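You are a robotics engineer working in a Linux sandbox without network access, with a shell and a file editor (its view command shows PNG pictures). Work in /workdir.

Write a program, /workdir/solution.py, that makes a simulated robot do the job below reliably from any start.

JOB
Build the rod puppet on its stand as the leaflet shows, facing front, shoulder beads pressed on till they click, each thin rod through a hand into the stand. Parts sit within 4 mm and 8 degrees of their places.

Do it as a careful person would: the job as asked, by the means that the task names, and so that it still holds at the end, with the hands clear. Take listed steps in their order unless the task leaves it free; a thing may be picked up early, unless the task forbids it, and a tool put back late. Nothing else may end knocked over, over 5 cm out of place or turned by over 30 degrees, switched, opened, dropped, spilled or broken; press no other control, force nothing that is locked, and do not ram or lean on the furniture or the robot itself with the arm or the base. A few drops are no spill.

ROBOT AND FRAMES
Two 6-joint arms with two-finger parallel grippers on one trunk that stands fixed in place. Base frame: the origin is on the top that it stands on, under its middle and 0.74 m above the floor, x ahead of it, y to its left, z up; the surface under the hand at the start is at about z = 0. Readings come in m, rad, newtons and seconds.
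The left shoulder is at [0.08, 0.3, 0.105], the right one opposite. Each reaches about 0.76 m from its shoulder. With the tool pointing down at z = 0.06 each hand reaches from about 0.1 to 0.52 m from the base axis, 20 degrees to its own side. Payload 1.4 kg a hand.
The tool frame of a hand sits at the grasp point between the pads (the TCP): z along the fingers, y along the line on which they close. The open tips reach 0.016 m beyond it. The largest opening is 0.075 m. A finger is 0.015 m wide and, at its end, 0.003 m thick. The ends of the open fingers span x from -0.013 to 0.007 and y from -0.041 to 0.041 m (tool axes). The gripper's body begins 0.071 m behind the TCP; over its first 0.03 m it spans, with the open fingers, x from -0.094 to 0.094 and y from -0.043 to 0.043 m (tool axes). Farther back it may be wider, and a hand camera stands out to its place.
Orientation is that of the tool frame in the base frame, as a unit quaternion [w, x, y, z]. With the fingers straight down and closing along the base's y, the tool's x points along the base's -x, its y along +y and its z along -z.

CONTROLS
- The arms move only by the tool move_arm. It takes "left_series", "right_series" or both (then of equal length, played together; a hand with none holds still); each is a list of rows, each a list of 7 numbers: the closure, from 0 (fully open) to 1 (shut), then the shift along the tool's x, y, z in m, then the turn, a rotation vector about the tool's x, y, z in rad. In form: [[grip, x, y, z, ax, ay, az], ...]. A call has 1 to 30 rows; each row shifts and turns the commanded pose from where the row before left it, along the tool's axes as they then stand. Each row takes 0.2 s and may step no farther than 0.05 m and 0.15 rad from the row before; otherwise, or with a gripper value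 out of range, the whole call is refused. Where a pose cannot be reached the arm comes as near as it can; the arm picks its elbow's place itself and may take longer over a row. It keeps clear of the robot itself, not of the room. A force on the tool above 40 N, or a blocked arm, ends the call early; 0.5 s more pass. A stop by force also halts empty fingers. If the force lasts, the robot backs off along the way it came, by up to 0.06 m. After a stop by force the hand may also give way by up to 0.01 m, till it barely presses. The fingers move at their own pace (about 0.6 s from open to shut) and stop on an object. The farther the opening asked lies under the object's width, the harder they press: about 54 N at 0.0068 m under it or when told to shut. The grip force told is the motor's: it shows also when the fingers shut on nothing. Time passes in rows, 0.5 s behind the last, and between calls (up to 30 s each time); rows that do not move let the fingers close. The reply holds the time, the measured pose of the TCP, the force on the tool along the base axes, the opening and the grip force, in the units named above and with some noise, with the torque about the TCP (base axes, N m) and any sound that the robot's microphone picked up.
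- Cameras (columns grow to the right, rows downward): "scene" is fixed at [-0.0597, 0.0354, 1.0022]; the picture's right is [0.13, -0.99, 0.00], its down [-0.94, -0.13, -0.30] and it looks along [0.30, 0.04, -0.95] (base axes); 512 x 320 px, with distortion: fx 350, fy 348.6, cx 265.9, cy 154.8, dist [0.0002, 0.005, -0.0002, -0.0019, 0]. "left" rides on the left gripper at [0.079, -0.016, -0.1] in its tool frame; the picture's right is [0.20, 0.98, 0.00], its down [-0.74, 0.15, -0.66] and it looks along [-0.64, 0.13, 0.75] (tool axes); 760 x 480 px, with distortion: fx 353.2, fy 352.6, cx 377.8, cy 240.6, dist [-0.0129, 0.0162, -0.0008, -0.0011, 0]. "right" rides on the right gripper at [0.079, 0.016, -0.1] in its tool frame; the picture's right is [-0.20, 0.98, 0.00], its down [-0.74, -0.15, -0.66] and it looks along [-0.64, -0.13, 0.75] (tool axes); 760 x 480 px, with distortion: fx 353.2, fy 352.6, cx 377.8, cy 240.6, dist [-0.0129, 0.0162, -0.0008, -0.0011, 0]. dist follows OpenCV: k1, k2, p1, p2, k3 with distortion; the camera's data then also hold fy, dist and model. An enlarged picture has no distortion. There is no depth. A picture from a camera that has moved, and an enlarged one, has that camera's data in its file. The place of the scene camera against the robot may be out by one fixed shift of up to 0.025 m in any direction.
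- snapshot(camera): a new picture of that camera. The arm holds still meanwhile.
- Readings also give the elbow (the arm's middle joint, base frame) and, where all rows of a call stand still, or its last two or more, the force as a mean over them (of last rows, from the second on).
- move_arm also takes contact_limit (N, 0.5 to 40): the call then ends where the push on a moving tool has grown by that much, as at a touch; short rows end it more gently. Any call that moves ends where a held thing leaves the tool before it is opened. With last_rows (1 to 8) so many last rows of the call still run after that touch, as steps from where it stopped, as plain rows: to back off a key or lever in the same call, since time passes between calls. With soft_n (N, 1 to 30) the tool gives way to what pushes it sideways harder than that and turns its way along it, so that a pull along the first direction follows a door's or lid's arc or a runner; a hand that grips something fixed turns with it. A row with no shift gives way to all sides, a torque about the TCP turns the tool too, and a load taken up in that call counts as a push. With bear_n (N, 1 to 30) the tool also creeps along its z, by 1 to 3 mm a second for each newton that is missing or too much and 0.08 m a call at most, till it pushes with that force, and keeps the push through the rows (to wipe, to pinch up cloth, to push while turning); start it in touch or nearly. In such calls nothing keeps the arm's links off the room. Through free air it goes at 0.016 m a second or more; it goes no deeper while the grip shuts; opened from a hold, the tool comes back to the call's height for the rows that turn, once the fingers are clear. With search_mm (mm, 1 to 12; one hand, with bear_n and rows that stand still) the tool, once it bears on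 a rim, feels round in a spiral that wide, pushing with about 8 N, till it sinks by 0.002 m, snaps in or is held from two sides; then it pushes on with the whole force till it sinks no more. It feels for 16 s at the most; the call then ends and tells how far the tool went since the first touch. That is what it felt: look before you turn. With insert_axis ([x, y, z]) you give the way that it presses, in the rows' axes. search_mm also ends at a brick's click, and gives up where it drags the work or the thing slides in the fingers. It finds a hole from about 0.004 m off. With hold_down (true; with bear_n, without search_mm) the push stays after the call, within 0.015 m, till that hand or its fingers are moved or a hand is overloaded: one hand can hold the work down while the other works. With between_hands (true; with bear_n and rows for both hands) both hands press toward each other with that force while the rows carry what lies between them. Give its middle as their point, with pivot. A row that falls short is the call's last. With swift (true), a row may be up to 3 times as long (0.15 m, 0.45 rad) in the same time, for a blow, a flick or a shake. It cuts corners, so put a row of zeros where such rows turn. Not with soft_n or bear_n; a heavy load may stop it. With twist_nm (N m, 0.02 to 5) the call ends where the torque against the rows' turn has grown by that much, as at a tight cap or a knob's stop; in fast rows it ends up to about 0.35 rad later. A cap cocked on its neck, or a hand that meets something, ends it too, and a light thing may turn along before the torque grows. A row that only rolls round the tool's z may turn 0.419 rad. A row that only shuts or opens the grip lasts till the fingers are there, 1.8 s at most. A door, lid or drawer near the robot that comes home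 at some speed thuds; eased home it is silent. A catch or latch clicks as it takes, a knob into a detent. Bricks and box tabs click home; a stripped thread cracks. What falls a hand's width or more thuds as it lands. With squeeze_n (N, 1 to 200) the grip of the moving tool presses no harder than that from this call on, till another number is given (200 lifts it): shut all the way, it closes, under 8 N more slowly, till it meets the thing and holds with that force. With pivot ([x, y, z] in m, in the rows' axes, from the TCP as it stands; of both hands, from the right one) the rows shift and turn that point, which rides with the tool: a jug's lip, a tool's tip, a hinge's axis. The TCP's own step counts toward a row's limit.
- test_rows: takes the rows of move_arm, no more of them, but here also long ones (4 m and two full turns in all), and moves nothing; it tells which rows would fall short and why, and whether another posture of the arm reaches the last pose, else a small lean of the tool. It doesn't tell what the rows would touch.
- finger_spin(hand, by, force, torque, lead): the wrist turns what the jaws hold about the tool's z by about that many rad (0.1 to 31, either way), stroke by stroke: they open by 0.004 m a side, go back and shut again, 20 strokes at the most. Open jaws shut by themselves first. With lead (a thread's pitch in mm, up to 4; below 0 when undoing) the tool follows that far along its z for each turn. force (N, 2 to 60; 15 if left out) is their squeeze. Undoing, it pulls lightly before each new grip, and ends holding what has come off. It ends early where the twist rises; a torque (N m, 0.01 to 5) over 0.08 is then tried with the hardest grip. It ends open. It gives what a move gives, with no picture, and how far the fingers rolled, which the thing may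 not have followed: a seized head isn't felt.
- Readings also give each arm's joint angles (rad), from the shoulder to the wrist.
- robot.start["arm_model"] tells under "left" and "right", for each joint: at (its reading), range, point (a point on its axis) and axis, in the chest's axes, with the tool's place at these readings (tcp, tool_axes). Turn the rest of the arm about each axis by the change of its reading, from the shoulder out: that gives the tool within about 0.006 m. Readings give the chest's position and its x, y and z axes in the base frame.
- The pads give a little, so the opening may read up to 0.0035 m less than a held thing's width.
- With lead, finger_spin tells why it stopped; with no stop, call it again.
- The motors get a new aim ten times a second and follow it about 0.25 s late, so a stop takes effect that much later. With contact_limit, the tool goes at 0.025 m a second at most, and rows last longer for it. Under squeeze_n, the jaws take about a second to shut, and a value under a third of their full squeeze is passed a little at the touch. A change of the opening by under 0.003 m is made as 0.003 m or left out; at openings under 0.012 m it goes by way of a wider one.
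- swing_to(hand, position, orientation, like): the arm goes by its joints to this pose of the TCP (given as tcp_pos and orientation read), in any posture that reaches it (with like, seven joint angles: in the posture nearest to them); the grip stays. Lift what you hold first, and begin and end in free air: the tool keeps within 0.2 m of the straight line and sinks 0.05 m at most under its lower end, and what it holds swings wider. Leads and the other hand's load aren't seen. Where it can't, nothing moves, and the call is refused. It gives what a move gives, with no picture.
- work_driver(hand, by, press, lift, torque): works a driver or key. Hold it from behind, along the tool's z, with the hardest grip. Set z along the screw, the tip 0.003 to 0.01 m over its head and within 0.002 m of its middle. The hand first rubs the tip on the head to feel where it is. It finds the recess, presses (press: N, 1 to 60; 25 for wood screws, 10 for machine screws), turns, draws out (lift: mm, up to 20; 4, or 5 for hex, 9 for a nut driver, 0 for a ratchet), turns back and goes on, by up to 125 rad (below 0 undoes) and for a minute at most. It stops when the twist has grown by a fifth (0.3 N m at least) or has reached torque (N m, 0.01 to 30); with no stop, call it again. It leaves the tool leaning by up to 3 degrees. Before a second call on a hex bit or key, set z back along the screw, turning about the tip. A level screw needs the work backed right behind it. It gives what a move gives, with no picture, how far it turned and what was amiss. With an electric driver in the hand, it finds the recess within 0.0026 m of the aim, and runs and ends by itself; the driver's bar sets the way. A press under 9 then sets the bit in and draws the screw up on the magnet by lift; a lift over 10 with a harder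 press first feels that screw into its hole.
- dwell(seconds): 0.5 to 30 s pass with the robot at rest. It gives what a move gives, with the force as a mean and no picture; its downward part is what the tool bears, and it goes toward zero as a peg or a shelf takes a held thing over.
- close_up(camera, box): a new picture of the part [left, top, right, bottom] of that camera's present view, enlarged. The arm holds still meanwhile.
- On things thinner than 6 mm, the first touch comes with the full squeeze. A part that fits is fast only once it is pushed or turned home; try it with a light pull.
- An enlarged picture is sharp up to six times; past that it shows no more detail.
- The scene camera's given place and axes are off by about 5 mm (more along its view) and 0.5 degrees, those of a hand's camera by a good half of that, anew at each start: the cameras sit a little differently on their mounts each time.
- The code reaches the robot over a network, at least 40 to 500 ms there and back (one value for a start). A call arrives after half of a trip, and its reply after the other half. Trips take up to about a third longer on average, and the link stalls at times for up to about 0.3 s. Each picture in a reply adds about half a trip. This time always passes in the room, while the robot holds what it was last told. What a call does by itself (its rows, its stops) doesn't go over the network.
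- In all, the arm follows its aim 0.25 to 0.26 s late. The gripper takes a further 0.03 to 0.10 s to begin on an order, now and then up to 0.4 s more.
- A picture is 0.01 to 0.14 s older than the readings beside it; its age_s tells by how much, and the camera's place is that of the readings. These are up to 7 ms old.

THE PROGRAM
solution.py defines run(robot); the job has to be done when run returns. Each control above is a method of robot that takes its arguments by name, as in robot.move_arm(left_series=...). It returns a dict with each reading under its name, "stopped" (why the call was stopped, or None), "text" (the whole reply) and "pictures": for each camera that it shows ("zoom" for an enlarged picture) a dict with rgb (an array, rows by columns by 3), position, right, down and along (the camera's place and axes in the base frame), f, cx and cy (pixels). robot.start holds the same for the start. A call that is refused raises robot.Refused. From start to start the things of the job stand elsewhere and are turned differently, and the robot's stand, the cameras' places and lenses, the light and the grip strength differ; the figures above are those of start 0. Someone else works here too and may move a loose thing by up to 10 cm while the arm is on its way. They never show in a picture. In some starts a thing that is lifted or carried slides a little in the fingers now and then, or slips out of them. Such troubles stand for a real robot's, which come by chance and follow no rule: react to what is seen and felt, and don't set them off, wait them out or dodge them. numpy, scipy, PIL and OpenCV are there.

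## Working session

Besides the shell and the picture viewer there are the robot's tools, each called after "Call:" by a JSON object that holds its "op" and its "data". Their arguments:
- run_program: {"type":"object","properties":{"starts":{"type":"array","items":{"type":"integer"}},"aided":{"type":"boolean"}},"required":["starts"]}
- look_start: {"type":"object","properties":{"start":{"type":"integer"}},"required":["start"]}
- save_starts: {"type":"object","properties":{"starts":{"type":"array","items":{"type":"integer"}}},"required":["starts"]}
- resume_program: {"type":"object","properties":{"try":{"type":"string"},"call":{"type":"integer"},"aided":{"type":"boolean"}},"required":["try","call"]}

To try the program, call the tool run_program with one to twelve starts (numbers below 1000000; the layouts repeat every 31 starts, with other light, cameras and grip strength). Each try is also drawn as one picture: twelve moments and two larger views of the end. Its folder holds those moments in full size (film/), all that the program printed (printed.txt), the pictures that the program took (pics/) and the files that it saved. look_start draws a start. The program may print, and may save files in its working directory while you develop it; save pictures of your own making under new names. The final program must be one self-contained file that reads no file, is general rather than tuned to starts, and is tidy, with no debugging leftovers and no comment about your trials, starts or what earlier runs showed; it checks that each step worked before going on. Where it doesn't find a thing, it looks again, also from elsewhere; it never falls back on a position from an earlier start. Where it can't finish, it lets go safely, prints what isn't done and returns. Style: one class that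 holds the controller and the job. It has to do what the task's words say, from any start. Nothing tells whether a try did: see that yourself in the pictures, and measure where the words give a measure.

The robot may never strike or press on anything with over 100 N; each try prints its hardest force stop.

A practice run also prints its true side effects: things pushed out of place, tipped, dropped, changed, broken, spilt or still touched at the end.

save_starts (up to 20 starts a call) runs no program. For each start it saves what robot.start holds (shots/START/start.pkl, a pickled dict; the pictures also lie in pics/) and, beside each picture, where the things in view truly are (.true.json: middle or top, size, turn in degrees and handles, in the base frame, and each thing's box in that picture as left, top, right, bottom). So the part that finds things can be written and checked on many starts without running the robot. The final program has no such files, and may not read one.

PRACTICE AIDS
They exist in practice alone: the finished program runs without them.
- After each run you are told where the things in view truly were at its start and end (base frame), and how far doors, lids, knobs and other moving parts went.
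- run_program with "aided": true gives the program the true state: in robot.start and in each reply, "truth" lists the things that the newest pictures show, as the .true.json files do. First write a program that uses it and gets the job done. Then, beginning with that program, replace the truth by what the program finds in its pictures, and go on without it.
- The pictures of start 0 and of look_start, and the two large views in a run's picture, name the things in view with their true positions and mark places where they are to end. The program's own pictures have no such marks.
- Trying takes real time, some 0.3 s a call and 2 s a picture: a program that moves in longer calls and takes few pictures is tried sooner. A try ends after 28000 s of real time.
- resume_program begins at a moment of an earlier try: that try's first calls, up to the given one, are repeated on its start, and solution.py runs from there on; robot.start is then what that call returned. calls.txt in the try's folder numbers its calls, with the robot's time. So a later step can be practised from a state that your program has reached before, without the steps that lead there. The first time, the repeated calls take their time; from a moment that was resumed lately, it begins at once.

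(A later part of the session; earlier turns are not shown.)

```bash
cd /workdir; cat src/k_job.py | sed -n 1,560p
```

```text
# ---------------------------------------------------------------- the job

# High postures of the left arm, close to its base, from which its camera overlooks the table.
LOOKOUTS = np.array([(-0.38, -0.5, 1.7, 1.45, 0, 0), (-0.65, -0.3, 1.7, 1.4, 0.5, 1.8), (-0.7, -0.3, 1.6, 1.45, 0.1, 0.7),
                     (-0.2, -0.5, 1.7, 1.4, 0.3, -1.8), (-0.1, -0.5, 1.7, 1.4, -0.3, -1.9), (-0.4, -0.3, 1.5, 1.4, -0.4, -1.7),
                     (-0.7, -0.3, 1.6, 1.4, -0.3, -1.6)])
FOLDED = np.array([0, -0.6, 1.75, 1.45, 0, 0])
LOOSE_PARTS = ["skirt", "torso", "head", "crown", "sash", "collar", "first bead", "second bead"]
COLUMN = ("main rod", "skirt", "sash", "collar")
DETOUR = 3


class Setback(Exception):
    """A step did not work as it should."""


class NoWay(Setback):
    """An arm cannot get where it should; it has not moved."""


class Missing(Setback):
    """A thing is not where it was taken to be."""

    def __init__(self, thing, trouble):
        super().__init__(f"the {thing.kind} {trouble}")
        self.thing = thing


def turned_to(frame, yaw):
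    """A nearly upright frame, spun about its own axis to face this way."""
    return frame @ upright(0, 0, yaw - yaw_of(frame))


def spiral(count):
    """The count-th of some level offsets that spread out evenly from zero."""
    return np.sqrt(max(count, 0)) * np.array([np.cos(2.4 * count), np.sin(2.4 * count), 0])


def entry_height(name):
    """How far above its seat a part first meets the puppet."""
    return 108 if STEPS[name].kind == "thin rod" else STEPS[name].depth


def plan_of(cost, arm, name, grip, start, spot=None, turn=None):
    """A way to take the named thing: to fit it, to stand it on a spot, or to turn a part with it."""
    return Record(cost=cost, arm=arm, name=name, grip=grip, start=start, spot=spot, turn=turn)


class PuppetBuilder:
    def __init__(self, robot):
        self.robot = robot
        self.body = [Record(shape=form, pose=np.eye(4)) for form in (MAST, PLATES)]
        self.things, self.room, self.balance = {}, list(self.body), {}
        self.chart, self.chance = np.zeros(MAP_SIZE, np.float32), np.random.default_rng(0)
        self.stored, self.lifted, self.built = set(HOLDER_OF), set(), []
        self.arms = [Record(side=side, footing=np.eye(4), offsets=np.zeros(6), calibration=np.zeros(18), mount_spread=4,
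                            sightings=[], closure=0.0, held=None, hover=0, width=WIDEST, bias=np.zeros(6),
                            shunned=[], daring=0, attempts=0)
                     for side in SIDES]
        self.clicked = False
        self.take_readings(robot.start)
        for arm in self.arms:
            arm.lens = pinhole(robot.start["pictures"][arm.side])
            arm.mount = arm.given_mount = invert(arm.tool) @ arm.lens.pose
            arm.command, arm.lookouts = arm.joints, LOOKOUTS * np.where([1, 0, 0, 0, 1, 1], SIDES[arm.side], 1)
            arm.rest = arm.lookouts[0]
            arm.turret = Record(shape=TURRET, pose=shift(arm_base(arm.side) * [1, 1, 0]))
        self.scene = self.view_of("scene", robot.start["pictures"]["scene"])
        self.scene.error = 0.5

    # ------------------------------------------------------------ moving

    def take_readings(self, reply):
        for arm in self.arms:
            w, x, y, z = reply[arm.side + "_orientation"]
            tool = pose(Rotation.from_quat([x, y, z, w]).as_matrix(), 1000 * np.array(reply[arm.side + "_tcp_pos"]))
            arm.joints, arm.opening = solve_joints(arm.side, tool), 1000 * reply[arm.side + "_opening"]
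            self.correct(arm, np.zeros(3))
        self.clicked |= any(sound in reply["text"].partition("heard:")[2] for sound in ("snap", "click"))
        return reply

    def other(self, arm):
        return self.arms[arm is self.arms[0]]

    def play(self, arm, postures, slack=0.12):
        """Commands the postures in turn, each in as few rows as will do."""
        path = np.array([arm.command, *postures])
        tools = link_frames(arm.side, path)[3]
        steps = np.array([to_step(invert(a) @ b) for a, b in zip(tools, tools[1:])])
        splits = 1 + np.maximum(length(steps[:, :3]) / 48, length(steps[:, 3:]) / 0.145).astype(int)
        path = [joints for a, b, count in zip(path, path[1:], splits) for joints in np.linspace(a, b, count + 1)[1:]]
        for first in range(0, len(path), 30):
            part = np.array([arm.command, *path[first:first + 30]])
            tools = link_frames(arm.side, part)[3]
            rows = [[arm.closure, *(to_step(invert(a) @ b) / [1000, 1000, 1000, 1, 1, 1]).tolist()]
                    for a, b in zip(tools, tools[1:])]
            reply = self.take_readings(self.robot.move_arm(**{arm.side + "_series": rows}))
            arm.command = part[-1]
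            if reply["stopped"] or "out of reach" in reply["text"] or np.abs(arm.command - arm.joints).max() > slack:
                arm.command = arm.joints
                arm.shunned.append(arm.joints)
                raise Setback(f"the {arm.side} arm was stopped")

    def regain(self, arm, q):
        """Commands a posture close by outright. The rows build on the last command, which may have strayed."""
        tool, sign = link_frames(arm.side, q)[3], SIDES[arm.side]
        x, y, z, w = Rotation.from_matrix(tool[:3, :3]).as_quat()
        like = np.array([-sign * q[0], q[1], 0, q[2], q[3], sign * q[4] + np.pi / 2, -sign * q[5]])
        with contextlib.suppress(self.robot.Refused):
            self.take_readings(self.robot.swing_to(hand=arm.side, position=(tool[:3, 3] / 1000).tolist(),
                                                   orientation=[w, x, y, z], like=like.tolist()))
            arm.command, arm.bias = q, np.zeros(6)

    def sweep(self, arm, corners, stride=45):
        """Moves by the joints through the postures, easing in and out."""
        corners = np.array([arm.command, *corners])
        far = np.r_[0, np.cumsum(length(np.diff(corners, axis=0) * np.maximum(JOINT_LEVER, 330)))]
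        count = int(np.ceil(far[-1] / stride)) + 4
        paces = np.minimum(np.minimum(np.arange(count) + 1, count - np.arange(count)) / 4, 1)
        self.play(arm, [[np.interp(there, far, angles) for angles in corners.T]
                        for there in np.cumsum([*paces, 0]) / paces.sum() * far[-1]])

    def glide(self, arm, tool, pace=5.0, learning=0.3):
        """Moves the tool on a straight line, leading each joint by the lag that its friction causes."""
        start, step = arm.joints, to_step(invert(arm.tool) @ tool)
        shares = np.linspace(0, 1, 2 + int(max(length(step[:3]), 150 * length(step[3:])) / pace))
        path = joints_for(arm, np.array([arm.tool @ from_step(step * share) for share in shares]))
        if joint_room(path).min() < min(-0.02, joint_room(start) - 0.005):
            raise NoWay(f"the {arm.side} arm does not reach that far")
        change = path[-1] - start
        path += np.outer(shares, sparing_change(arm, change, arm.grip[:3, 3] if arm.held else PAD) - change)
        lag, friction = joint_lags(arm, path[-1])
        speeds = np.diff(path, axis=0) * (np.ptp(path, axis=0) > 0.001)
        leads = lag + np.sign(speeds) * friction
        commands = path[1:] + leads + 0.19 * np.clip(speeds, -0.02, 0.02)
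        self.play(arm, [start + (lag + 3 * leads[0]) / 4, *commands, commands[-1]])
        arm.bias = arm.bias + learning * np.clip(path[-1] - arm.joints, -0.008, 0.008) * (speeds[-1] != 0)

    def around(self, *left_out):
        return self.room + [thing for thing in self.things.values() if all(thing is not other for other in left_out)]

    def obstacles(self, arm, *left_out):
        other = self.other(arm)
        return self.around(arm.held, *left_out) + [other.turret] + arm_things(other, other.joints, other.opening)

    def travel(self, arm, goal, also=()):
        """Takes an arm to a posture by a way that keeps clear of everything."""
        things = self.obstacles(arm) + list(also)
        load = apply(arm.grip, thing_balls(arm.held)) if arm.held else ()

        def gap_of(joints, enough):
            return arm_clearance(arm, joints, arm.opening, things, enough, load)

        way = find_way(arm.joints, goal, gap_of, 28) or find_way(arm.joints, goal, gap_of, 13)
        if not way:
            raise NoWay(f"the {arm.side} arm finds no clear way")
        self.regain(arm, arm.joints + joint_lags(arm, arm.joints)[0] - arm.bias)
        (lag, friction), arm.hover = joint_lags(arm, goal), 0
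        self.sweep(arm, [*way[:-1], goal + lag + friction * np.tanh((goal - [arm.joints, *way][-2]) / 0.02)])
        arm.hover = arm.tool[2, 3]

    def visit(self, choices, also=()):
        """Takes an arm to the best of some postures (merit, arm, joints) that it can get to. Gives that arm, or None."""
        for _, arm, joints in sorted(choices, key=lambda choice: -choice[0])[:5]:
            with contextlib.suppress(Setback):
                self.travel(arm, joints, also)
                return arm
        return None

    def withdraw(self, arm):
        """Draws a hand straight up to the height from which it went down."""
        low = arm.tool
        for rise in np.arange(arm.hover - low[2, 3], 5, -25)[::-1]:
            self.glide(arm, shift(rise * UP) @ low, learning=0)

    def park_both(self):
        """Takes both arms to their places of rest, whichever can go first."""
        for arm in self.arms + self.arms[:1]:
            with contextlib.suppress(NoWay):
                if np.abs(arm.joints - arm.rest).max() > 0.05:
                    self.travel(arm, arm.rest)

    def open_to(self, arm, opening):
        arm.closure = float(np.clip(1 - opening / WIDEST, 0, 1))
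        self.play(arm, [arm.joints + joint_lags(arm, arm.joints)[0]] * 3)

    # ------------------------------------------------------------ seeing

    def view_of(self, camera, picture):
        view = pinhole(picture)
        view.camera, view.postures = camera, [(arm.joints, arm.opening) for arm in self.arms]
        view.balance = self.balance[camera] if camera in self.balance else table_colour([view])
        return view

    def add_robot(self, view):
        """Notes in a view what the robot itself hides."""
        view.robot = list(self.body)
        for arm, posture in zip(self.arms, view.postures):
            view.robot += arm_things(arm, *posture)
            if arm.side == view.camera:
                view.robot[-1].pose = view.pose @ invert(arm.mount)
        grid = pixel_grid(view, 8)
        hidden = hit_things(view.robot, view.pose[:3, 3], sight_lines(view, grid).reshape(-1, 3))[2] >= 0
        view.unhidden = 1 - hidden.reshape(grid.shape[:2]).astype(np.float32)
        return view

    def locate(self, arm, view):
        """Places a hand camera's view by the table's grain where that shows, else by the arm's joints."""
        view.pose = tool_at(arm, view.joints) @ arm.mount
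        view.located = locate_view(view, self.chart, (8, 3) if len(arm.sightings) > 6 else (70, 10, 3))
        view.error = 0.3 if view.located else 1.2
        if view.located:
            view.sighting = Record(**{**vars(view), "rgb": None})
            arm.sightings.append(view.sighting)
            calibrate(arm)
            self.trim(arm, view)

    def trim(self, arm, view):
        """Takes out what is left of the tool's error near a located view, as far as that view can be trusted."""
        tool = invert(arm.mount)[:3, 3]
        slopes = view.pose[:3, :3] @ np.c_[np.eye(3), np.cross(np.eye(3), tool).T]
        trust = np.linalg.inv(np.eye(3) + slopes @ view.doubt @ slopes.T / 0.4 ** 2)
        self.correct(arm, trust @ (apply(view.pose, tool) - tool_at(arm, view.joints)[:3, 3]))

    def correct(self, arm, error):
        """Notes that an arm, with its load, lies this far from where it was taken to be."""
        arm.footing = shift(error) @ arm.footing
        arm.tool = tool_at(arm, arm.joints)
        if arm.held:
            arm.held.pose = arm.tool @ arm.grip

    def snapshot(self, arm):
        view = self.view_of(arm.side, self.robot.snapshot(camera=arm.side)["pictures"][arm.side])
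        view.joints = arm.joints
        self.locate(arm, view)
        return self.add_robot(view)

    def enlarge(self, view, pixel, zoom):
        half = np.array(view.size) / zoom / 2
        pixel = np.clip(pixel, half, view.size - half)
        reply = self.robot.close_up(camera=view.camera, box=[int(round(v)) for v in (*(pixel - half), *(pixel + half))])
        part = self.view_of(view.camera, reply["pictures"]["zoom"])
        part.pose, part.error = view.pose, view.error
        return self.add_robot(part)

    def scan_table(self):
        """Enlarged views of the scene camera that together cover the table before the robot."""
        self.scene.rgb = self.robot.snapshot(camera="scene")["pictures"]["scene"]["rgb"]
        zoom = np.clip(1.2 * length(self.scene.pose[:3, 3] - (300, 0, 0)) / self.scene.f, 2, 6)
        grid = pixel_grid(self.scene, 2)
        near = (np.abs(on_level(self.scene, grid)[..., :2] - TABLE_MIDDLE) < TABLE_REACH).all(-1)
        pixels = grid[ndimage.binary_opening(near & (likeness(self.scene, grid, TABLE) > 0.3))]
        tile = 0.96 * np.array(self.scene.size) / zoom
        tiles, counts = np.unique((pixels - pixels.min(0)) // tile, axis=0, return_counts=True)
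        return [self.enlarge(self.scene, pixels.min(0) + (index + 0.5) * tile, zoom)
                for index in tiles[counts * 4 > 0.06 * tile.prod()]]

    def level_scene(self):
        """Corrects the scene camera's tilt and height, so that the hands' views agree best with its map."""
        given = self.scene.pose
        sightings = [(s, s.pose, on_level(s, s.pixels), project(self.scene, s.places))
                     for arm in self.arms for s in arm.sightings]

        def errors(change):
            tilt = rotation([change[0] / 1000, change[1] / 1000, 0])
            self.scene.pose, gaps = pose(tilt @ given[:3, :3], given[:3, 3] + change[2] * UP), [change / 10]
            for sighting, first, places, pixels in sightings:
                sighting.places = on_level(self.scene, pixels)
                sighting.pose = shift((sighting.places - places).mean(0)) @ first
                gaps.append(np.arcsinh(solve_view(sighting, sighting.pose, 30).ravel() / 0.4))
            return np.concatenate(gaps + [calibrate(arm) for arm in self.arms if arm.sightings])

        change = np.zeros(3)
        for _ in range(2):
            gaps = errors(change)
            change -= np.linalg.lstsq(np.array([errors(change + step) - gaps for step in 2 * np.eye(3)]).T / 2, gaps)[0]
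        errors(change)

    def survey(self):
        """Raises both arms, maps the table and calibrates the arms against that map. Gives the views."""
        for arm in self.arms:
            self.sweep(arm, [arm.joints - [0, 0.6, 0, 0, 0, 0]])
            self.regain(arm, arm.joints)
            self.sweep(arm, arm.lookouts[:1])
        tiles, views = self.scan_table(), []
< truncated lines 286-314 >
...)
        return [self.add_robot(view) for view in tiles + [view for _, view in views]]

    def outlook(self, camera, postures, point, reach):
        """What an enlarged picture of a point's surroundings would be like, with the arms in these postures."""
        robot = [part for arm, joints in zip(self.arms, postures) for part in arm_things(arm, joints, arm.opening)]
        view = Record(**{**vars(self.scene), "robot": robot})
        for arm, joints in zip(self.arms, postures):
            if arm.side == camera:
                vars(view).update(vars(arm.lens), camera=camera, error=1.2, pose=tool_at(arm, joints) @ arm.mount)
        zoom = np.clip(view.size[1] / (2 * reach) * length(point - view.pose[:3, 3]) / view.f, 1.5, 6)
        half = np.array(view.size) / zoom / 2
        pixel = np.clip(project(view, point), half, view.size - half)
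        return Record(**{**vars(view), "f": view.f * zoom, "centre": (view.centre - pixel + half) * zoom,
                         "order": (view, pixel, zoom)})

    def observe(self, spots, reach, wanted, scouts, also=()):
        """Enlarged views that show some spots (thing, point, radius) well enough. The scouts may move to get them."""
        others, views, known = self.around(), [], np.zeros((len(spots), 3, 3))
        point = np.mean([at for _, at, _ in spots], 0)

        def option(camera, joints=None):
            postures = [joints if arm.side == camera and joints is not None else arm.joints for arm in self.arms]
            view = self.outlook(camera, postures, point, reach)
            gain = np.array([edge_knowledge(thing, view, others, at, radius) for thing, at, radius in spots])
            return Record(order=view.order, gain=gain)

        def take(choice):
            views.append(self.enlarge(*choice.order))
            known[:] += choice.gain

        for choice in sorted(map(option, [*SIDES, "scene"]), key=lambda choice: vagueness(choice.gain)):
            if vagueness(known) > 0.6 * wanted and vagueness(known + choice.gain) < 0.88 * vagueness(known):
                take(choice)
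        for _ in range(2):
            if vagueness(known) < wanted:
                break
            choices = [(-vagueness(known + option(arm.side, joints).gain) - 0.01 * length(joints - arm.joints), arm, joints)
                       for arm in scouts
                       for joints in viewpoints(arm, point, self.obstacles(arm) + list(also), 0.7, self.chance)[:120:2 * len(scouts)]]
            if scout := self.visit(choices):
                take(option(scout.side))
        return views

    # ------------------------------------------------------------ finding

    def free_room(self, places):
        """How far places on the table lie from everything known, and from the border of the working area."""
        points = np.c_[np.reshape(places, (-1, 2)), np.full(len(places), 10)]
        things = self.around() + [arm.turret for arm in self.arms]
        gaps = np.min([gap_to_shape(thing.shape, apply(invert(thing.pose), points)) for thing in things], 0)
        if "stand" not in self.things:
            return np.minimum(gaps, 400 - length(points[:, :2] - TABLE_MIDDLE))
        local = apply(invert(self.things["stand"].pose), points)[:, :2]
        return np.minimum(gaps, np.minimum(local - WORK_LOW, WORK_HIGH - local).min(1))

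    def find(self, name, views):
        """Looks for a thing in the views and notes it. Gives the likeliest fit, good enough or not.

        A part that has been lifted may have fallen over, or back into its holder."""
        kind, others, best = STEPS[name].kind if name in STEPS else name, self.around(), None
        enough, places = 0.22 if name in STEPS else 0.4, []
        if HOLDER_OF.get(name) in self.things:
            places.append(self.slot_of(name))
        for rest in [np.eye(4)] * (name not in HOLDER_OF) + (ways_of_lying(kind) if name in self.lifted else []):
            frames = likely_poses(kind, rest, views, TABLE_MIDDLE, TABLE_REACH, 60)
            rooms = self.free_room([apply(frame, SHAPES[kind].middle)[:2] for frame in frames])
            places += [frame for frame, room in zip(frames, rooms) if room > 5][:4 if name in STEPS else 10]
        for frame in places:
            trial = try_pose(kind, frame, views, others, self.stored)
            best = trial if not best or trial.merit > best.merit else best
            if best.merit > enough + (0.3 if name in self.lifted else 0.12):
                break
        if best and best.merit > enough:
            self.things[name], parts = best, contents(best, self.stored)
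            self.things.update(parts)
            fit(list(parts.values()), best_views(views, middle_of(best), 6), self.around())
            if name in HOLDER_OF and is_upright(best.pose):
                self.stored.add(name)
        return best

    def lay_out_room(self, views):
        """Finds the stand, notes what is fixed around it, and picks a place of rest for each arm."""
        for arm in self.arms:
            arm.turret.pose = arm.footing @ arm.turret.pose
        left, right = (arm.turret.pose[:3, 3] for arm in self.arms)
        for part in self.body:
            part.pose = pose(swing((0, 1, 0), left - right), (left + right) / 2) @ shift((-60, 0, 0))
        self.seek(["stand"], views)
        stand = self.things["stand"].pose
        self.room += [Record(shape=shape([], [solid]), pose=stand) for solid in SURROUNDINGS]
        self.room.append(thing_at("leaflet", stand @ shift(LEAFLET_FOOT)))
        for arm in self.arms:
            postures = FOLDED + np.outer(np.linspace(-1.3, 1.3, 27), np.eye(6)[0])
            far = np.minimum(length(tool_at(arm, postures)[:, :2, 3] - stand[:2, 3]), 280)
            gaps = arm_clearance(arm, postures, WIDEST, self.room, 50)
            arm.rest = postures[np.argmax(far + 10 * gaps - 60 * np.abs(postures[:, 0] - 0.7 * SIDES[arm.side]))]

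    def explore(self, views, hunches):
        """New views, from high up, of the places of the hunches, or else of what the views so far show least."""
        points = np.array(list(itertools.product(range(-210, 700, 30), range(-690, 700, 30), [10])), float)
        near = np.min([length(points - arm_base(side)) for side in SIDES], 0) < 560
        points = np.array(hunches) if hunches else points[near & (self.free_room(points[:, :2]) > 10)]
        others = self.around()

        def shown(view):
            lines = points - view.pose[:3, 3]
            free = hit_things(others + view.robot, view.pose[:3, 3], unit(lines))[0] > length(lines)
            return free * inside(view, project(view, points), 15) * np.minimum(view.f / length(lines), 1.2) ** 2

        need = np.exp(-sum(map(shown, views), np.zeros(len(points))))
        tallest = 70 if "main rod" in self.things else 180
        unknown = [Record(shape=shape([], [box((rear, 900), (-900, 900), (0, top), GREY)]), pose=np.eye(4))
                   for rear, top in ((130, tallest), (-400, 70))]
        choices = []
        for point in self.chance.choice(points, 6, p=need / need.sum()):
            arm = self.arms[int(point[1] < self.chance.normal(0, 150))]
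            for joints in viewpoints(arm, point, self.obstacles(arm) + unknown, 3, self.chance)[:60:3]:
                view = self.outlook(arm.side, [joints if a is arm else a.joints for a in self.arms], point, 100).order[0]
                choices.append((need @ shown(view), arm, joints))
        if not (arm := self.visit(choices, unknown)):
            return []
        view = self.snapshot(arm)
        if view.located:
            extend_map(self.chart, view, 0.6)
        return [view] + [self.enlarge(view, project(view, hunch), 2) for hunch in hunches]

    def seek(self, names, views):
        """Finds the things, looking closer and from elsewhere for as long as some are missing."""
        checked = []
        for turn in range(14):
            fits = {name: self.find(name, views) for name in names}
            names = [name for name in names if name not in self.things]
            if not names:
                return
            hunches = [middle_of(fits[name]) for name in names if fits[name] and fits[name].merit > 0.08]
            hunches = [hunch for hunch in hunches if turn % 3 < 2 and sum(length(hunch - c) < 20 for c in checked) < 2]
            checked += hunches[:1]
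            views += self.explore(views, hunches[:1])
        raise Setback("not found: " + ", ".join(names))

    def face_torso(self, views):
        """Settles which side of the torso is its front."""
        torso = self.things["torso"]
        mark, middle = chest_mark(torso, views, self.around()), middle_of(torso)

        def merit(arm, joints):
            line = (tool_at(arm, joints) @ arm.mount)[:3, 3] - middle
            free = hit_things(self.obstacles(arm, torso), middle, unit([line]))[0][0] > length(line)
            return free * min(abs(unit(line) @ torso.pose[:3, 0]), 0.8) - length(line) / 2000

        for _ in range(6):
            if abs(mark) > 1.2:
                break
            if scout := self.visit([(merit(arm, joints), arm, joints) for arm in self.arms
                                    for joints in viewpoints(arm, middle, self.obstacles(arm), 1, self.chance)[:60]]):
                view = self.snapshot(scout)
                view = self.enlarge(view, project(view, middle), 2.5)
                align(view, [torso], self.around())
                mark += chest_mark(torso, [view], self.around())
        if mark < 0:
            torso.pose = torso.pose @ upright(0, 0, np.pi)

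    def forget(self, thing):
        """Strikes a thing from what is known. A holder and the parts in it go together."""
        names = {name for name, known in self.things.items() if known is thing}
        for holder, parts in HOLDERS.items():
            group = {holder} | self.stored & set(parts)
            names |= group if names & group else set()
        self.things = {name: known for name, known in self.things.items() if name not in names}
        self.built = [name for name in self.built if name not in names]

    def look_in_seat(self, name):
        """Sees whether a part that has left the fingers has ended up on the puppet."""
        self.things[name] = thing_at(STEPS[name].kind, self.seat_of(name))
        self.built.append(name)
        try:
            self.check_seat(name)
        except Missing as missing:
            self.forget(missing.thing)

    def take_stock(self):
        """Looks whether the loose things are still where they were, and finds those that are not."""
        scene = self.add_robot(self.view_of("scene", self.robot.snapshot(camera="scene")["pictures"]["scene"]))
        scene.pose, scene.error = self.scene.pose, self.scene.error
        names = [name for name in [*HOLDERS, *LOOSE_PARTS, *ROD_HOLES, *POSTS] if name not in [*self.stored, *self.built]]
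        for thing in [self.things[name] for name in names if name in self.things]:
            if bare_share(thing, scene, self.around()) > 0.5:
                view, others = self.enlarge(scene, project(scene, middle_of(thing)), 3.5), self.around(thing)
                if bare_share(thing, view, others) > 0.5 and try_pose(thing.kind, thing.pose, [view], others).merit < 0.15:
                    self.forget(thing)
        missing = [name for name in names if name not in self.things]
        if missing:
            views = self.scan_table() + [self.snapshot(arm) for arm in self.arms]
            for name in missing:
                self.find(name, views)
                if name in self.lifted and name not in self.things:
                    self.look_in_seat(name)
            self.seek([name for name in missing if name not in self.things], views)
            if "torso" in missing and "torso" not in self.built:
                self.face_torso(views)
            self.park_both()

    # ------------------------------------------------------------ planning

    def slot_of(self, name):
        """The pose in which its holder bears a part."""
        return self.things[HOLDER_OF[name]].pose @ shift(HOLDERS[HOLDER_OF[name]][name])

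    def seat_of(self, name):
        """The pose in which a part sits when it is home. Until the collar is on, the arms go by the torso's heading."""
        step, stand = STEPS[name], self.things["stand"].pose
        frame, yaw = self.things[step.parent].pose @ shift(step.seat), yaw_of(stand)
        if name in HAND_HOLES:
            facing = stand if "collar" in self.built else turned_to(stand, yaw_of(frame))
            x, y, _ = apply(facing, HAND_HOLES[name]) - frame[:3, 3]
            yaw = np.arctan2(y, x) - np.arctan2(HAND_RING[1] * np.sign(step.seat[1]), HAND_RING[0])
        return turned_to(frame, yaw)

    def fitting_strokes(self, arm, name, grips, stride=15):
        """For each grip: the cost of fitting a part with it, the part's yaw, and how far above its seat to let go."""
        step, seat, others = STEPS[name], self.seat_of(name), self.obstacles(arm, self.things[name])
        turns = [0] if step.kind in ROUND else np.arange(-45 + stride, 106 - stride, stride) if name in POSTS else np.arange(-180, 180, stride)
        turns = np.radians(turns) * (np.sign(step.seat[1]) or 1)
        drops = np.array([0, 3, 6, 10, 16, 24] if step.depth > 80 else [0])
        options = [best_strokes(arm, step.kind, [seat @ upright(0, 0, turn, drop) for turn in turns], grips,
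                                entry_height(name) + HOVER - drop, others) for drop in drops]
        extra = np.add.outer(0.4 * drops, 2.5 * (turns != 0) + 0.5 * np.abs(turns))
        costs = np.concatenate([option.costs for option in options]) + extra.reshape(-1, 1) + grips.cost
        poses = np.concatenate([option.poses for option in options])[costs.argmin(0), np.arange(len(grips))]
        return Record(costs=costs.min(0), drops=drops[costs.argmin(0) // len(turns)], yaws=list(map(yaw_of, poses)))

    def table_strokes(self, arm, thing, frames, grips):
        return best_strokes(arm, thing.kind, frames, grips, approach_height(thing.kind), self.obstacles(arm, thing))

    def free_spots(self, thing):
        """Poses in which a thing could stand freely on the table, mostly within the reach of both arms."""
        places = self.chance.uniform((120, -450), (520, 450), (600, 2))
        spans = np.array([length(places - arm_base(side)[:2]) for side in SIDES])
        merit = np.minimum(self.free_room(places), 90) - 0.2 * np.maximum(spans.max(0) - 400, 0)
        merit[(self.free_room(places) < 50) | (spans.min(0) < 170)] = -np.inf
        spots = [thing.pose[:2, 3]] if thing.pose[2, 3] < 3 else []
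        while len(spots) < 12 and np.isfinite(merit.max()):
            spots.append(places[merit.argmax()])
            merit[length(places - spots[-1]) < 60] = -np.inf
        yaws = [0] if thing.kind in ROUND else np.radians(np.arange(0, 360, 30))
        return np.array([upright(*spot, yaw) for spot in spots for yaw in yaws])
```

```bash
cd /workdir; sed -n 284,316p src/k_job.py; echo ......; sed -n 560,1084p src/k_job.py
```

```text
            self.sweep(arm, arm.lookouts[:1])
        tiles, views = self.scan_table(), []
        self.balance["scene"] = table_colour(tiles)
        for tile in tiles:
            tile.balance = self.balance["scene"]
            extend_map(self.chart, tile, 0.3)
        for arm in self.arms:
            seen = []
            for lookout in np.roll(arm.lookouts, -1, 0):
                self.sweep(arm, [lookout])
                seen.append(self.snapshot(arm))
            self.balance[arm.side] = table_colour(seen)
            mount = find_fingertips(seen, arm.given_mount, arm.opening)
            if mount is not None:
                arm.given_mount, arm.mount_spread = mount, 0.1
            views += [(arm, view) for view in seen]
        self.level_scene()
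        self.chart[:] = 0
        for tile in tiles:
            tile.pose = self.scene.pose
            extend_map(self.chart, tile, 0.3)
        views.sort(key=lambda entry: -len(entry[1].pixels) * entry[1].located)
        for arm, view in 2 * views:
            view.balance = self.balance[arm.side]
            if view.located:
                arm.sightings = [s for s in arm.sightings if s is not view.sighting]
            self.locate(arm, view)
            if view.located:
                extend_map(self.chart, view, 0.6)
        if min(len(arm.sightings) for arm in self.arms) < 3:
            raise Setback("a hand's camera does not find its place on the table")
        return [self.add_robot(view) for view in tiles + [view for _, view in views]]

......
        return np.array([upright(*spot, yaw) for spot in spots for yaw in yaws])

    def plan(self, name):
        """How to take a part for fitting or, where that would be awkward, how to make it easier first."""
        thing, grips, plans = self.things[name], grips_of(STEPS[name].kind), []
        takes = [self.table_strokes(arm, thing, [thing.pose], grips) for arm in self.arms]
        fits = [2 * self.fitting_strokes(arm, name, grips).costs for arm in self.arms]
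        for arm, take, costs in zip(self.arms, takes, fits):
            k = np.argmin(take.costs[0] + costs)
            plans.append(plan_of(take.costs[0, k] + costs[k], arm, name, grips[k], take.poses[0, k]))

        def costs_from(frames):
            options = [(arm, np.argsort(costs)[:40 if name in POSTS else 12], costs) for arm, costs in zip(self.arms, fits)]
            return DETOUR + np.min([(self.table_strokes(arm, thing, frames, grips[good]).costs + costs[good]).min(1)
                                    for arm, good, costs in options], 0)

        def costs_with_torso_at(frames):
            heading, costs = yaw_of(self.things["torso"].pose), []
            for frame in frames:
                self.note_heading("torso", yaw_of(frame))
                costs.append(np.min([take.costs[0] + 2 * self.fitting_strokes(arm, name, grips).costs
                                     for arm, take in zip(self.arms, takes)]))
            self.note_heading("torso", heading)
            return DETOUR + np.array(costs)

        least = min(plan.cost for plan in plans)
        if least > np.min(fits) + 3 + DETOUR:
            if name in LOOSE_PARTS:
                plans += self.moving_plans(name, takes, costs_from)
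            elif name in POSTS and name in self.stored:
                plans += self.turning_plans(name, thing.pose, (np.pi, -np.pi), costs_from)
        if least > 6 + DETOUR and STEPS[name].parent == "torso":
            plans += self.turning_plans("torso", self.things["torso"].pose, (1.1, -1.1), costs_with_torso_at)
        return self.cheapest(plans, f"no arm can take the {name}")

    def moving_plans(self, name, takes, onward):
        """Plans to stand a part elsewhere on the table, given the strokes that take it and the onward costs of its poses."""
        thing, grips, plans = self.things[name], grips_of(STEPS[name].kind), []
        spots = self.free_spots(thing)
        rest = onward(spots)
        spots, rest = spots[np.argsort(rest)[:24]], np.sort(rest)[:24]
        for arm, take in zip(self.arms, takes):
            good = np.argsort(take.costs[0] + grips.cost)[:8 if thing.kind in ROUND else 60]
            put = self.table_strokes(arm, thing, spots, grips[good])
            costs = take.costs[0, good] + grips.cost[good] + put.costs + rest[:, None]
            m, k = np.unravel_index(costs.argmin(), costs.shape)
            plans.append(plan_of(costs[m, k], arm, name, grips[good[k]], take.poses[0, good[k]], spot=put.poses[m, k]))
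        return plans

    def turning_plans(self, name, seat, ways_round, onward):
        """Plans to turn a part on its seat, by a bead if it bears one, as far as pays given the onward costs of its poses."""
        part, plans = self.things[name], []
        beads = [n for n in self.built if STEPS[n].kind == "bead" and STEPS[n].parent == name]
        for whole in ways_round:
            turns = np.linspace(0, whole, 2 + int(abs(whole) / 0.3))
            moves = np.array([seat @ upright(0, 0, turn) @ invert(part.pose) for turn in turns])
            rest = onward(moves @ part.pose)
            for arm, handle in itertools.product(self.arms, beads or [name]):
                thing = self.things[handle]
                grips, rise = grips_of(thing.kind, lifting=False), approach_height(thing.kind) + (part.pose - seat)[2, 3]
                strokes = best_strokes(arm, thing.kind, moves @ thing.pose, grips, rise, self.obstacles(arm, thing))
                costs = (np.maximum.accumulate(strokes.costs) + grips.cost + rest[:, None])[1:]
                m, k = np.unravel_index(costs.argmin(), costs.shape)
                start = invert(moves[0]) @ strokes.poses[0, k]
                turn = Record(name=name, path=moves[1:m + 2] @ start, heading=yaw_of(part.pose) + turns[m + 1])
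                plans.append(plan_of(costs[m, k], arm, handle, grips[k], start, turn=turn))
        return plans

    def plan_turn(self, name):
        """How to take a fitted part so as to right it and turn it towards its proper heading."""
        part, seat = self.things[name], self.seat_of(name)
        angle = 0 if part.kind in ROUND else yaw_of(invert(part.pose) @ seat)
        ways_round = [angle, angle - 2 * np.pi * np.sign(angle)][:1 + (abs(angle) > 2.4)]

        def onward(frames):
            left = np.abs([yaw_of(invert(frame) @ seat) for frame in frames]) * (part.kind not in ROUND)
            return 4 * left + 3 * (left > 0.01)

        plans = self.turning_plans(name, turned_to(seat, yaw_of(part.pose)), ways_round, onward)
        return self.cheapest(plans, f"no arm can turn the {name}")

    def cheapest(self, plans, trouble):
        """The best of the plans. Where none will do, later plans may leave smaller margins."""
        plan = min(plans, key=lambda plan: plan.cost)
        if np.isinf(plan.cost):
            for arm in self.arms:
                arm.daring = min(arm.daring + 4, 8)
            raise Setback(trouble)
        return plan

    # ------------------------------------------------------------ handling

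    def inspect(self, arm, thing, spot, slide):
        """Sees with the hand's own camera, unless others hide it, exactly where a thing is that has a spot below the hand."""
        point, others, trials = apply(thing.pose, spot), self.around(thing), []
        view = self.snapshot(arm)
        views = [self.enlarge(view, project(view, point), 1.8)]
        if len(visible_edges(thing, views[0], others).points) < 20:
            return
        about, tip = invert(thing.pose) @ shift(point), 0.05 if thing.pose[2, 3] < 3 else 0.7
        for wider in (1, 2.5):
            shifts = wider * np.hypot((slide, slide, 0), view.error)
            seen = thing_at(thing.kind, thing.pose, doubt_of(shifts, (tip, tip, 2 + slide * wider), about))
            fit([seen], views, others)
            seen.merit = seen.support * colour_match(seen, views, others) - 0.02 * (wider - 1)
            trials.append(seen)
            if seen.merit > 0.5:
                break
        seen = max(trials, key=lambda trial: trial.merit)
        if seen.merit < 0.15:
            arm.shunned.append(arm.joints)
            raise Missing(thing, "is not where it was")
        error = (point - apply(seen.pose, spot)) * UP
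        thing.pose = shift(error) @ seen.pose
        self.correct(arm, error)

    def pick(self, plan):
        """Closes a hand on a part."""
        thing, arm, tool = self.things[plan.name], plan.arm, plan.grip.tool
        thing.pose, pads = plan.start, apply(tool, PAD)
        arm.width = plan.grip.width
        self.open_to(arm, opening_for(arm.width))
        self.travel(arm, joints_for(arm, shift(approach_height(thing.kind) * UP) @ thing.pose @ tool))
        self.inspect(arm, thing, pads, 2.5)
        self.glide(arm, shift(0.7 * approach_height(thing.kind) * UP) @ thing.pose @ tool, 8)
        self.glide(arm, shift(8 * UP) @ thing.pose @ tool, 8)
        self.inspect(arm, thing, pads, 1)
        for allowed in (1.1, 1.1, 2, 2.5, 3):
            self.glide(arm, thing.pose @ tool, 3)
            if length((arm.tool - thing.pose @ tool)[:3, 3]) < allowed:
                break
        else:
            arm.shunned.append(arm.joints)
            raise Setback(f"the {arm.side} hand does not get to the {plan.name}")
        self.open_to(arm, 0)
        if not max(arm.width - 7, 2) < arm.opening < arm.width + 5:
            raise Missing(thing, "is not between the fingers")
        grip = invert(arm.tool) @ thing.pose @ shift(pads)
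        squared = swing(grip[:3, 2], grip[:3, 2] * [1, 0, 1]) @ grip[:3, :3]
        arm.held, arm.attempts = thing, 0
        arm.grip = arm.first_grip = pose(squared, grip[:3, 3] * [1, 0, 1]) @ shift(-pads)

    def lift(self, arm):
        low = arm.tool
        for rise in (12, 24, approach_height(arm.held.kind)):
            self.glide(arm, shift(rise * UP) @ low, learning=0)
        self.check_grip(arm)

    def check_grip(self, arm):
        if arm.opening < max(arm.width - 12, 2):
            thing, arm.held = arm.held, None
            raise Missing(thing, "has slipped out of the fingers")

    def fit_held(self, arm, views, slide, partners=()):
        """Fits the held thing, and those it is to meet, to the views, allowing that it has slid in the fingers."""
        thing, movers, pads = arm.held, [*partners, arm.held], invert(arm.grip) @ shift(PAD)
        thing.pose = arm.tool @ pose(arm.first_grip[:3, :3], PAD) @ shift(-pads[:3, 3])
        priors, results, shown = [(mover.pose, mover.doubt) for mover in movers], [], 1
        for slip, swivel, price in ((0, 1.5, 0), (3, 6, 0.05), (8, 15, 0.1)):
            for mover, prior in zip(movers, priors):
                mover.pose, mover.doubt = prior
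            thing.doubt = (doubt_of((slide + slip, slide, slide + slip), (0.7, swivel, 0.7), pads)
                           + doubt_of(0, (0, 0, 3 + swivel)))
            fit(movers, views, self.around())
            shown = max(shown, thing.shown)
            thing.support *= min(1.4 * thing.shown / shown, 1)
            results.append((thing.support - price, slip, [dict(vars(mover)) for mover in movers]))
            if results[-1][0] > (0.45 if slip else 0.75):
                break
        _, slid, states = max(results, key=lambda result: result[0])
        for mover, state in zip(movers, states):
            vars(mover).update(state)
        if thing.support < 0.2:
            raise Setback(f"the {thing.kind} is not seen in the hand")
        if slid:
            arm.first_grip = invert(arm.tool) @ thing.pose

    def look_at_load(self, arm):
        self.check_grip(arm)
        outlook = self.outlook(arm.side, [a.joints for a in self.arms], apply(arm.tool, PAD) - 15 * UP, 60)
        self.fit_held(arm, [self.enlarge(*outlook.order)], 1.5)
        arm.grip = invert(arm.tool) @ arm.held.pose

    def carry(self, arm, frame, height, pace=5.0, learning=0.3):
        """Moves the held thing to a height on a frame's axis. Gives where its foot then is in that frame."""
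        self.glide(arm, frame @ shift(height * UP) @ invert(arm.grip), pace, learning)
        self.check_grip(arm)
        return apply(invert(frame), arm.held.pose[:3, 3])

    def let_go(self, arm, rise):
        arm.held, low = None, arm.tool
        self.open_to(arm, opening_for(arm.width))
        self.glide(arm, shift(min(rise, 15) * UP) @ low)
        self.glide(arm, shift(rise * UP) @ low, 10)

    def stand_down(self, arm, spot):
        """Stands the held thing on the table."""
        thing, height = arm.held, approach_height(arm.held.kind)
        self.travel(arm, joints_for(arm, shift(height * UP) @ spot @ invert(arm.grip)))
        self.snapshot(arm)
        self.look_at_load(arm)
        self.carry(arm, spot, 6, 8)
        self.carry(arm, spot, -2, 2.5, 0)
        thing.pose = upright(*thing.pose[:2, 3], yaw_of(thing.pose))
        self.let_go(arm, height)
        self.inspect(arm, thing, thing.shape.middle, 2.5)

    def put_back(self, arm):
        """Puts the held part into its holder or, if it has none, stands it on the table."""
        thing, grips = arm.held, present_grips(arm)
        name = next(name for name, known in self.things.items() if known is thing)
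        strokes = self.table_strokes(arm, thing, self.slot_of(name) @ SPINS if name in HOLDER_OF else self.free_spots(thing), grips)
        options = [Record(cost=cost, spot=spot) for cost, spot in zip((strokes.costs + grips.cost).flat, strokes.poses.reshape(-1, 4, 4))]
        spot = self.cheapest(options, f"the {name} cannot be put back").spot
        if name not in HOLDER_OF:
            return self.stand_down(arm, spot)
        holder, depth = HOLDER_OF[name], 12 if name in POSTS else 20
        self.travel(arm, joints_for(arm, shift((depth + HOVER) * UP) @ spot @ invert(arm.grip)))
        self.lower(arm, self.engage(arm, holder, HOLDERS[holder][name] + depth * UP, yaw_of(spot), depth), depth)
        thing.pose = spot
        self.stored.add(name)
        self.let_go(arm, depth + HOVER)

    def note_heading(self, name, yaw):
        """Notes that a part sits in its place with this heading; what it bears has turned with it."""
        thing = self.things[name]
        change, thing.pose = yaw - yaw_of(thing.pose), turned_to(self.seat_of(name), yaw)
        for child in self.built:
            if STEPS[child].parent == name:
                self.note_heading(child, yaw_of(self.things[child].pose) + change)

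    def try_fitted(self, name, views, frame, doubt):
        """A part of the puppet as the views show it near a pose, with its merit."""
        riders = [self.things[n] for n in self.built if STEPS[n].parent == name == "torso"]
        seen = thing_at("beaded torso" if len(riders) == 4 else STEPS[name].kind, frame, doubt)
        others = self.around(self.things[name], *riders)
        fit([seen], views, others)
        seen.merit = seen.support * colour_match(seen, views, others)
        return seen

    def line_up(self, name, views):
        """Shifts the views to suit the stand or a fitted part. Sees how far that part, and what bears it, has turned."""
        thing = self.things[name]
        if name in POSTS:
            self.line_up("torso", views)
        if name in STEPS and thing.kind not in ROUND:
            for view in views:
                align(view, [self.things[n] for n in self.built if n in (*COLUMN, STEPS[name].parent)], self.around())
            seen = self.try_fitted(name, views, thing.pose, doubt_of((1, 1, 0.5), (1, 1, 10)))
            if seen.support > 0.3 and seen.doubt[5, 5] < 0.04 ** 2:
                self.note_heading(name, yaw_of(seen.pose))
        for view in views:
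            align(view, [thing], self.around())

    def measure(self, arm, name, mouth, depth, wanted):
        """Sees the held thing against the mouth (a point of the named thing) that it is to enter. Gives the frame there."""
        parent, thing = self.things[name], arm.held
        path = joints_for(arm, np.array([shift(-down * UP) @ arm.tool for down in np.linspace(0, depth + HOVER, 4)]))
        swept = [part for joints in path[joint_room(path) > -0.5] for part in arm_things(arm, joints, WIDEST)]
        spots = [(parent, apply(parent.pose, mouth), 18), (thing, thing.pose[:3, 3], foot_radius(thing.kind) + 16)]
        views = self.observe(spots, 55, wanted, [self.other(arm)], swept)
        self.line_up(name, views)
        known = parent.pose
        try:
            parent.doubt = doubt_of(0.3, 0.1) if name == "stand" else doubt_of((1, 1, 0.4), (0.7, 0.7, 3), shift(mouth))
            self.fit_held(arm, views, 3, [parent])
            seen = parent.pose @ shift(mouth)
        finally:
            parent.pose = known
        if parent.support < 0.2:
            raise Setback(f"the {name} is not seen")
        frame = pose(seen[:3, :3], apply(known, mouth))
        thing.pose, pads = frame @ invert(seen) @ thing.pose, apply(invert(arm.grip), PAD)
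        error = apply(thing.pose, pads) - apply(arm.tool, PAD)
        arm.grip = invert(shift(error) @ arm.tool) @ thing.pose
        self.correct(arm, error)
        return frame

    def engage(self, arm, name, mouth, yaw, depth):
        """Brings the held thing's foot a little way into, or onto, the named thing's mouth. Gives the frame there."""
        misses = 0
        for _ in range(12):
            frame = turned_to(self.measure(arm, name, mouth, depth, 0.62 * 0.8 ** misses), yaw)
            foot = apply(invert(frame), arm.held.pose[:3, 3])
            if foot[2] < -3.7 and length(foot[:2]) < 1.5:
                return frame
            if not 2 < foot[2] < 12 or length(foot[:2]) > 5:
                if foot[2] < 2:
                    self.glide(arm, shift((6 - foot[2]) * UP) @ arm.tool)
                self.carry(arm, frame, 8)
                continue
            frame = frame @ shift(0.7 * spiral(misses - 1))
            for _ in range(4):
                foot = self.carry(arm, frame, 3, 2.5)
                if length(foot[:2]) < 0.7 and foot[2] < 6:
                    break
            if self.enter(arm, frame, foot[2]):
                return frame
            misses += 1
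            self.carry(arm, frame, 7, learning=0)
        raise Setback(f"the {arm.held.kind} does not go onto the {name}")

    def enter(self, arm, frame, height):
        """Lowers the held thing in short steps, which press only lightly. Tells whether it got past the mouth."""
        stalls = 0
        while height > -3.7 and stalls < 2:
            before, height = height, self.carry(arm, frame, min(height - 3.5, -2), 2, 0)[2]
            stalls += before - height < 1.2
        return height <= -3.7

    def lower(self, arm, frame, depth):
        """Slides the held thing down a frame's axis, trying other slants where it sticks. Gives the depth reached."""
        reached, slant, stalls = apply(invert(frame), arm.held.pose[:3, 3])[2], np.eye(4), 0
        while reached > 1 - depth and stalls < 3 + abs(depth) // 15:
            before, aim = reached, max(reached - 14, -depth - 2)
            reached = aim + self.carry(arm, frame @ shift(aim * UP) @ slant, 0, 5, 0)[2]
            if before - reached > 0.3 * (before - aim):
                continue
            if reached < 3.5 - depth:
                break
            stalls += 1
            slant = pose(rotation(0.02 * spiral(stalls - 1)))
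            self.carry(arm, frame @ shift((reached + 3) * UP) @ slant, 0, 5, 0)
        return -reached

    def press(self, arm, frame, depth):
        """Presses the held bead down, harder and harder, until it clicks. Tells whether it did.

        The push slants a little towards the main rod, so that the puppet does not lean away from it."""
        inward = unit((self.things["stand"].pose - frame)[:3, 3] * [1, 1, 0])
        home = joints_for(arm, shift(inward) @ frame @ shift(-depth * UP) @ invert(arm.grip))
        if joint_room(home) < -0.02:
            raise NoWay(f"the {arm.side} arm does not reach that far")
        lean = (0.1 * inward - UP) @ point_slopes(arm, home, arm.grip[:3, 3])[:3] / STIFFNESS
        self.clicked, start = False, home + joint_lags(arm, home)[0]
        with contextlib.suppress(Setback):
            for force in range(4, 37, 4):
                self.play(arm, np.linspace(arm.command, start + force * lean, 3)[1:], slack=1)
                if self.clicked or length(apply(invert(frame), arm.held.pose[:3, 3])[:2]) > 5 + 0.35 * force:
                    break
        with contextlib.suppress(Setback):
            self.play(arm, np.linspace(arm.command, start, 6)[1:])
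        return self.clicked

    def thread(self, arm, name, yaw):
        """Passes the held thin rod through the puppet's hand, and leads both to just above the hole in the stand."""
        step = STEPS[name]
        ring = HAND_RING * [1, np.sign(step.seat[1]), 1]
        self.lower(arm, self.engage(arm, step.above, ring, yaw, entry_height(name)), 18)
        foot = apply(invert(self.measure(arm, step.above, ring, entry_height(name), 1.5)), arm.held.pose[:3, 3])
        if foot[2] > -8 or length(foot[:2]) > 6:
            raise Setback(f"the {name} has not gone through the hand")
        self.lower(arm, turned_to(self.seat_of(name), yaw), -step.depth - 11)
        self.note_heading(step.above, yaw_of(self.seat_of(step.above)))

    def mount(self, arm, name):
        """Puts the held part in its place on the puppet."""
        step = STEPS[name]
        self.look_at_load(arm)
        stroke = self.fitting_strokes(arm, name, present_grips(arm), 3)
        options = [Record(cost=cost, yaw=yaw, drop=drop) for cost, yaw, drop in zip(stroke.costs, stroke.yaws, stroke.drops)]
        best = self.cheapest(options, f"the {name} cannot be fitted as it is held")
        yaw, drop = best.yaw, best.drop
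        above = turned_to(self.seat_of(name), yaw) @ shift((entry_height(name) + HOVER) * UP)
        self.travel(arm, joints_for(arm, above @ invert(arm.grip)))
        self.check_grip(arm)
        if step.kind == "thin rod":
            self.thread(arm, name, yaw)
        mouth = step.seat + step.depth * UP
        for _ in range(3):
            frame = self.engage(arm, step.parent, mouth, yaw, step.depth)
            if self.press(arm, frame, step.depth) if step.kind == "bead" else self.lower(arm, frame, step.depth - drop) > 8:
                break
        else:
            raise Setback(f"the {name} does not go home")
        self.note_heading(name, yaw_of(arm.held.pose))
        self.built.append(name)
        self.let_go(arm, step.depth - drop + HOVER)

    def check_seat(self, name):
        """Sees how a fitted part sits, and notes that: its heading, and whether it leans or has stuck on its way."""
        step, thing = STEPS[name], self.things[name]
        thing.pose = seat = turned_to(self.seat_of(name), yaw_of(thing.pose))
        slim = step.kind == "thin rod"
        point, reach = apply(seat, 110 * UP) if slim else middle_of(thing), max(0.6 * height_of(step.kind), 55)
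        for wanted in (0.8, 0.4, 0.2):
            views = self.observe([(part, point, 0.8 * reach) for part in (thing, self.things[step.above])], reach, wanted, self.arms)
            for view in views:
                align(view, [self.things[n] for n in ("stand", *self.built)], self.around())
            self.line_up(step.above, views)
            best = None
            for height in np.arange(0, step.depth + 4, 6):
                trial = self.try_fitted(name, views, seat @ shift(height * UP), doubt_of((0.7, 0.7, 2), (1 + slim, 1 + slim, 10)))
                trial.merit -= 0.08 * (height > 0)
                best = trial if not best or trial.merit > best.merit else best
                if best.merit > 0.45:
                    break
            height = (best.pose - seat)[2, 3]
            if best.merit > 0.2 and (height < 3 or wanted < 0.8):
                self.note_heading(name, yaw_of(best.pose))
                if slim:
                    thing.pose = pose(swing(UP, apply(best.pose, 115 * UP) - seat[:3, 3]), seat[:3, 3])
                thing.pose = thing.pose @ shift(height * (height >= 3 and step.kind != "bead") * UP)
                return
        raise Missing(thing, "does not sit in its place")

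    def turn(self, plan, height=0):
        """Leads a part along its plan's path, this high above it, then down onto its seat, and lets go."""
        arm, turn = plan.arm, plan.turn
        self.pick(plan)
        path = shift(apply(arm.held.pose - plan.start, apply(plan.grip.tool, PAD))) @ turn.path
        for frame in [*path, path[-1]]:
            self.carry(arm, frame, height + 0.5, 5)
        if height > 2:
            self.lower(arm, path[-1] @ shift(height * UP), height)
        if turn.name in self.built:
            self.note_heading(turn.name, turn.heading)
        self.let_go(arm, approach_height(arm.held.kind) + height)

    def settle(self, name):
        """Turns, rights and lowers a fitted part until it sits as it should. Tells whether that was needed."""
        thing = self.things[name]
        for attempt in range(6):
            self.check_seat(name)
            off = invert(self.seat_of(name)) @ thing.pose
            turned = 0 if thing.kind in ROUND else abs(yaw_of(off)) / (0.2 if name in POSTS else 0.06)
            if max(turned, length(off[:2, 2]) / 0.032) < 1 + 0.2 * attempt and off[2, 3] < 3 + attempt:
                return attempt > 0
            self.park_both()
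            self.turn(self.plan_turn(name), off[2, 3])
        raise Setback(f"the {name} does not sit as it should")

    def fetch(self, name):
        """Takes a part up or, if no arm could then fit it, does something that makes this easier."""
        self.park_both()
        self.take_stock()
        if name in self.built:
            return
        plan = self.plan(name)
        if plan.turn:
            return self.turn(plan)
        self.pick(plan)
        self.stored.discard(name)
        self.lifted.add(name)
        self.lift(plan.arm)
        if plan.spot is not None:
            self.stand_down(plan.arm, plan.spot)

    def add_part(self, name):
        """Does whatever a part still needs in order to sit in its place."""
        for _ in range(6):
            if name in self.built:
                return self.settle(name)
            if not any(arm.held for arm in self.arms):
                self.fetch(name)
            for arm in self.arms:
                arm.attempts += 1
                if arm.held and arm.attempts % 4:
                    self.mount(arm, name)
                elif arm.held:
                    arm.shunned.append(arm.joints)
                    self.put_back(arm)
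        raise Setback(f"no arm gets hold of the {name} in a way that suits")

    def recover(self, setback):
        """Gets the hands clear after a setback. A loose part stays in the hand that holds it."""
        if isinstance(setback, Missing):
            self.forget(setback.thing)
        for arm in self.arms:
            with contextlib.suppress(Setback):
                if any(arm.held is self.things.get(name, False) for name in [*self.built, *self.stored]):
                    arm.held = None
                if not arm.held and arm.closure == 1:
                    self.open_to(arm, opening_for(arm.width))
                if joint_room(arm.joints) < -0.3:
                    self.regain(arm, arm.rest)
                self.withdraw(arm)

    def persist(self, action, *arguments):
        """Takes up an action again after each setback, a few times."""
        for _ in range(11):
            try:
                return action(*arguments)
            except Setback as setback:
                self.recover(setback)
        return action(*arguments)

    def look_around(self):
        views = self.survey()
        self.lay_out_room(views)
        self.seek([*HOLDERS, *LOOSE_PARTS], views)
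        self.face_torso(views)

    def build(self):
        for name in STEPS:
            for arm in self.arms:
                arm.daring = 0
            if name in ("collar", "first thin rod"):
                self.persist(self.settle, "torso")
            if name not in self.built:
                self.persist(self.add_part, name)
        for _ in range(3):
            if not any([self.persist(self.add_part, name) for name in ("first thin rod", "second thin rod", "head", "crown")]):
                break

    def clear_hands(self):
        """Puts back whatever a hand still holds, and takes both hands away from the work."""
        for arm in self.arms:
            if arm.held:
                self.put_back(arm)
        self.park_both()

    def run(self):
        try:
            self.look_around()
            self.build()
        except Setback as setback:
            print(f"Not finished: {setback}. Not fitted:", ", ".join(n for n in STEPS if n not in self.built) or "nothing")
            self.recover(setback)
        with contextlib.suppress(Setback):
            self.persist(self.clear_hands)


def run(robot):
    PuppetBuilder(robot).run()
```

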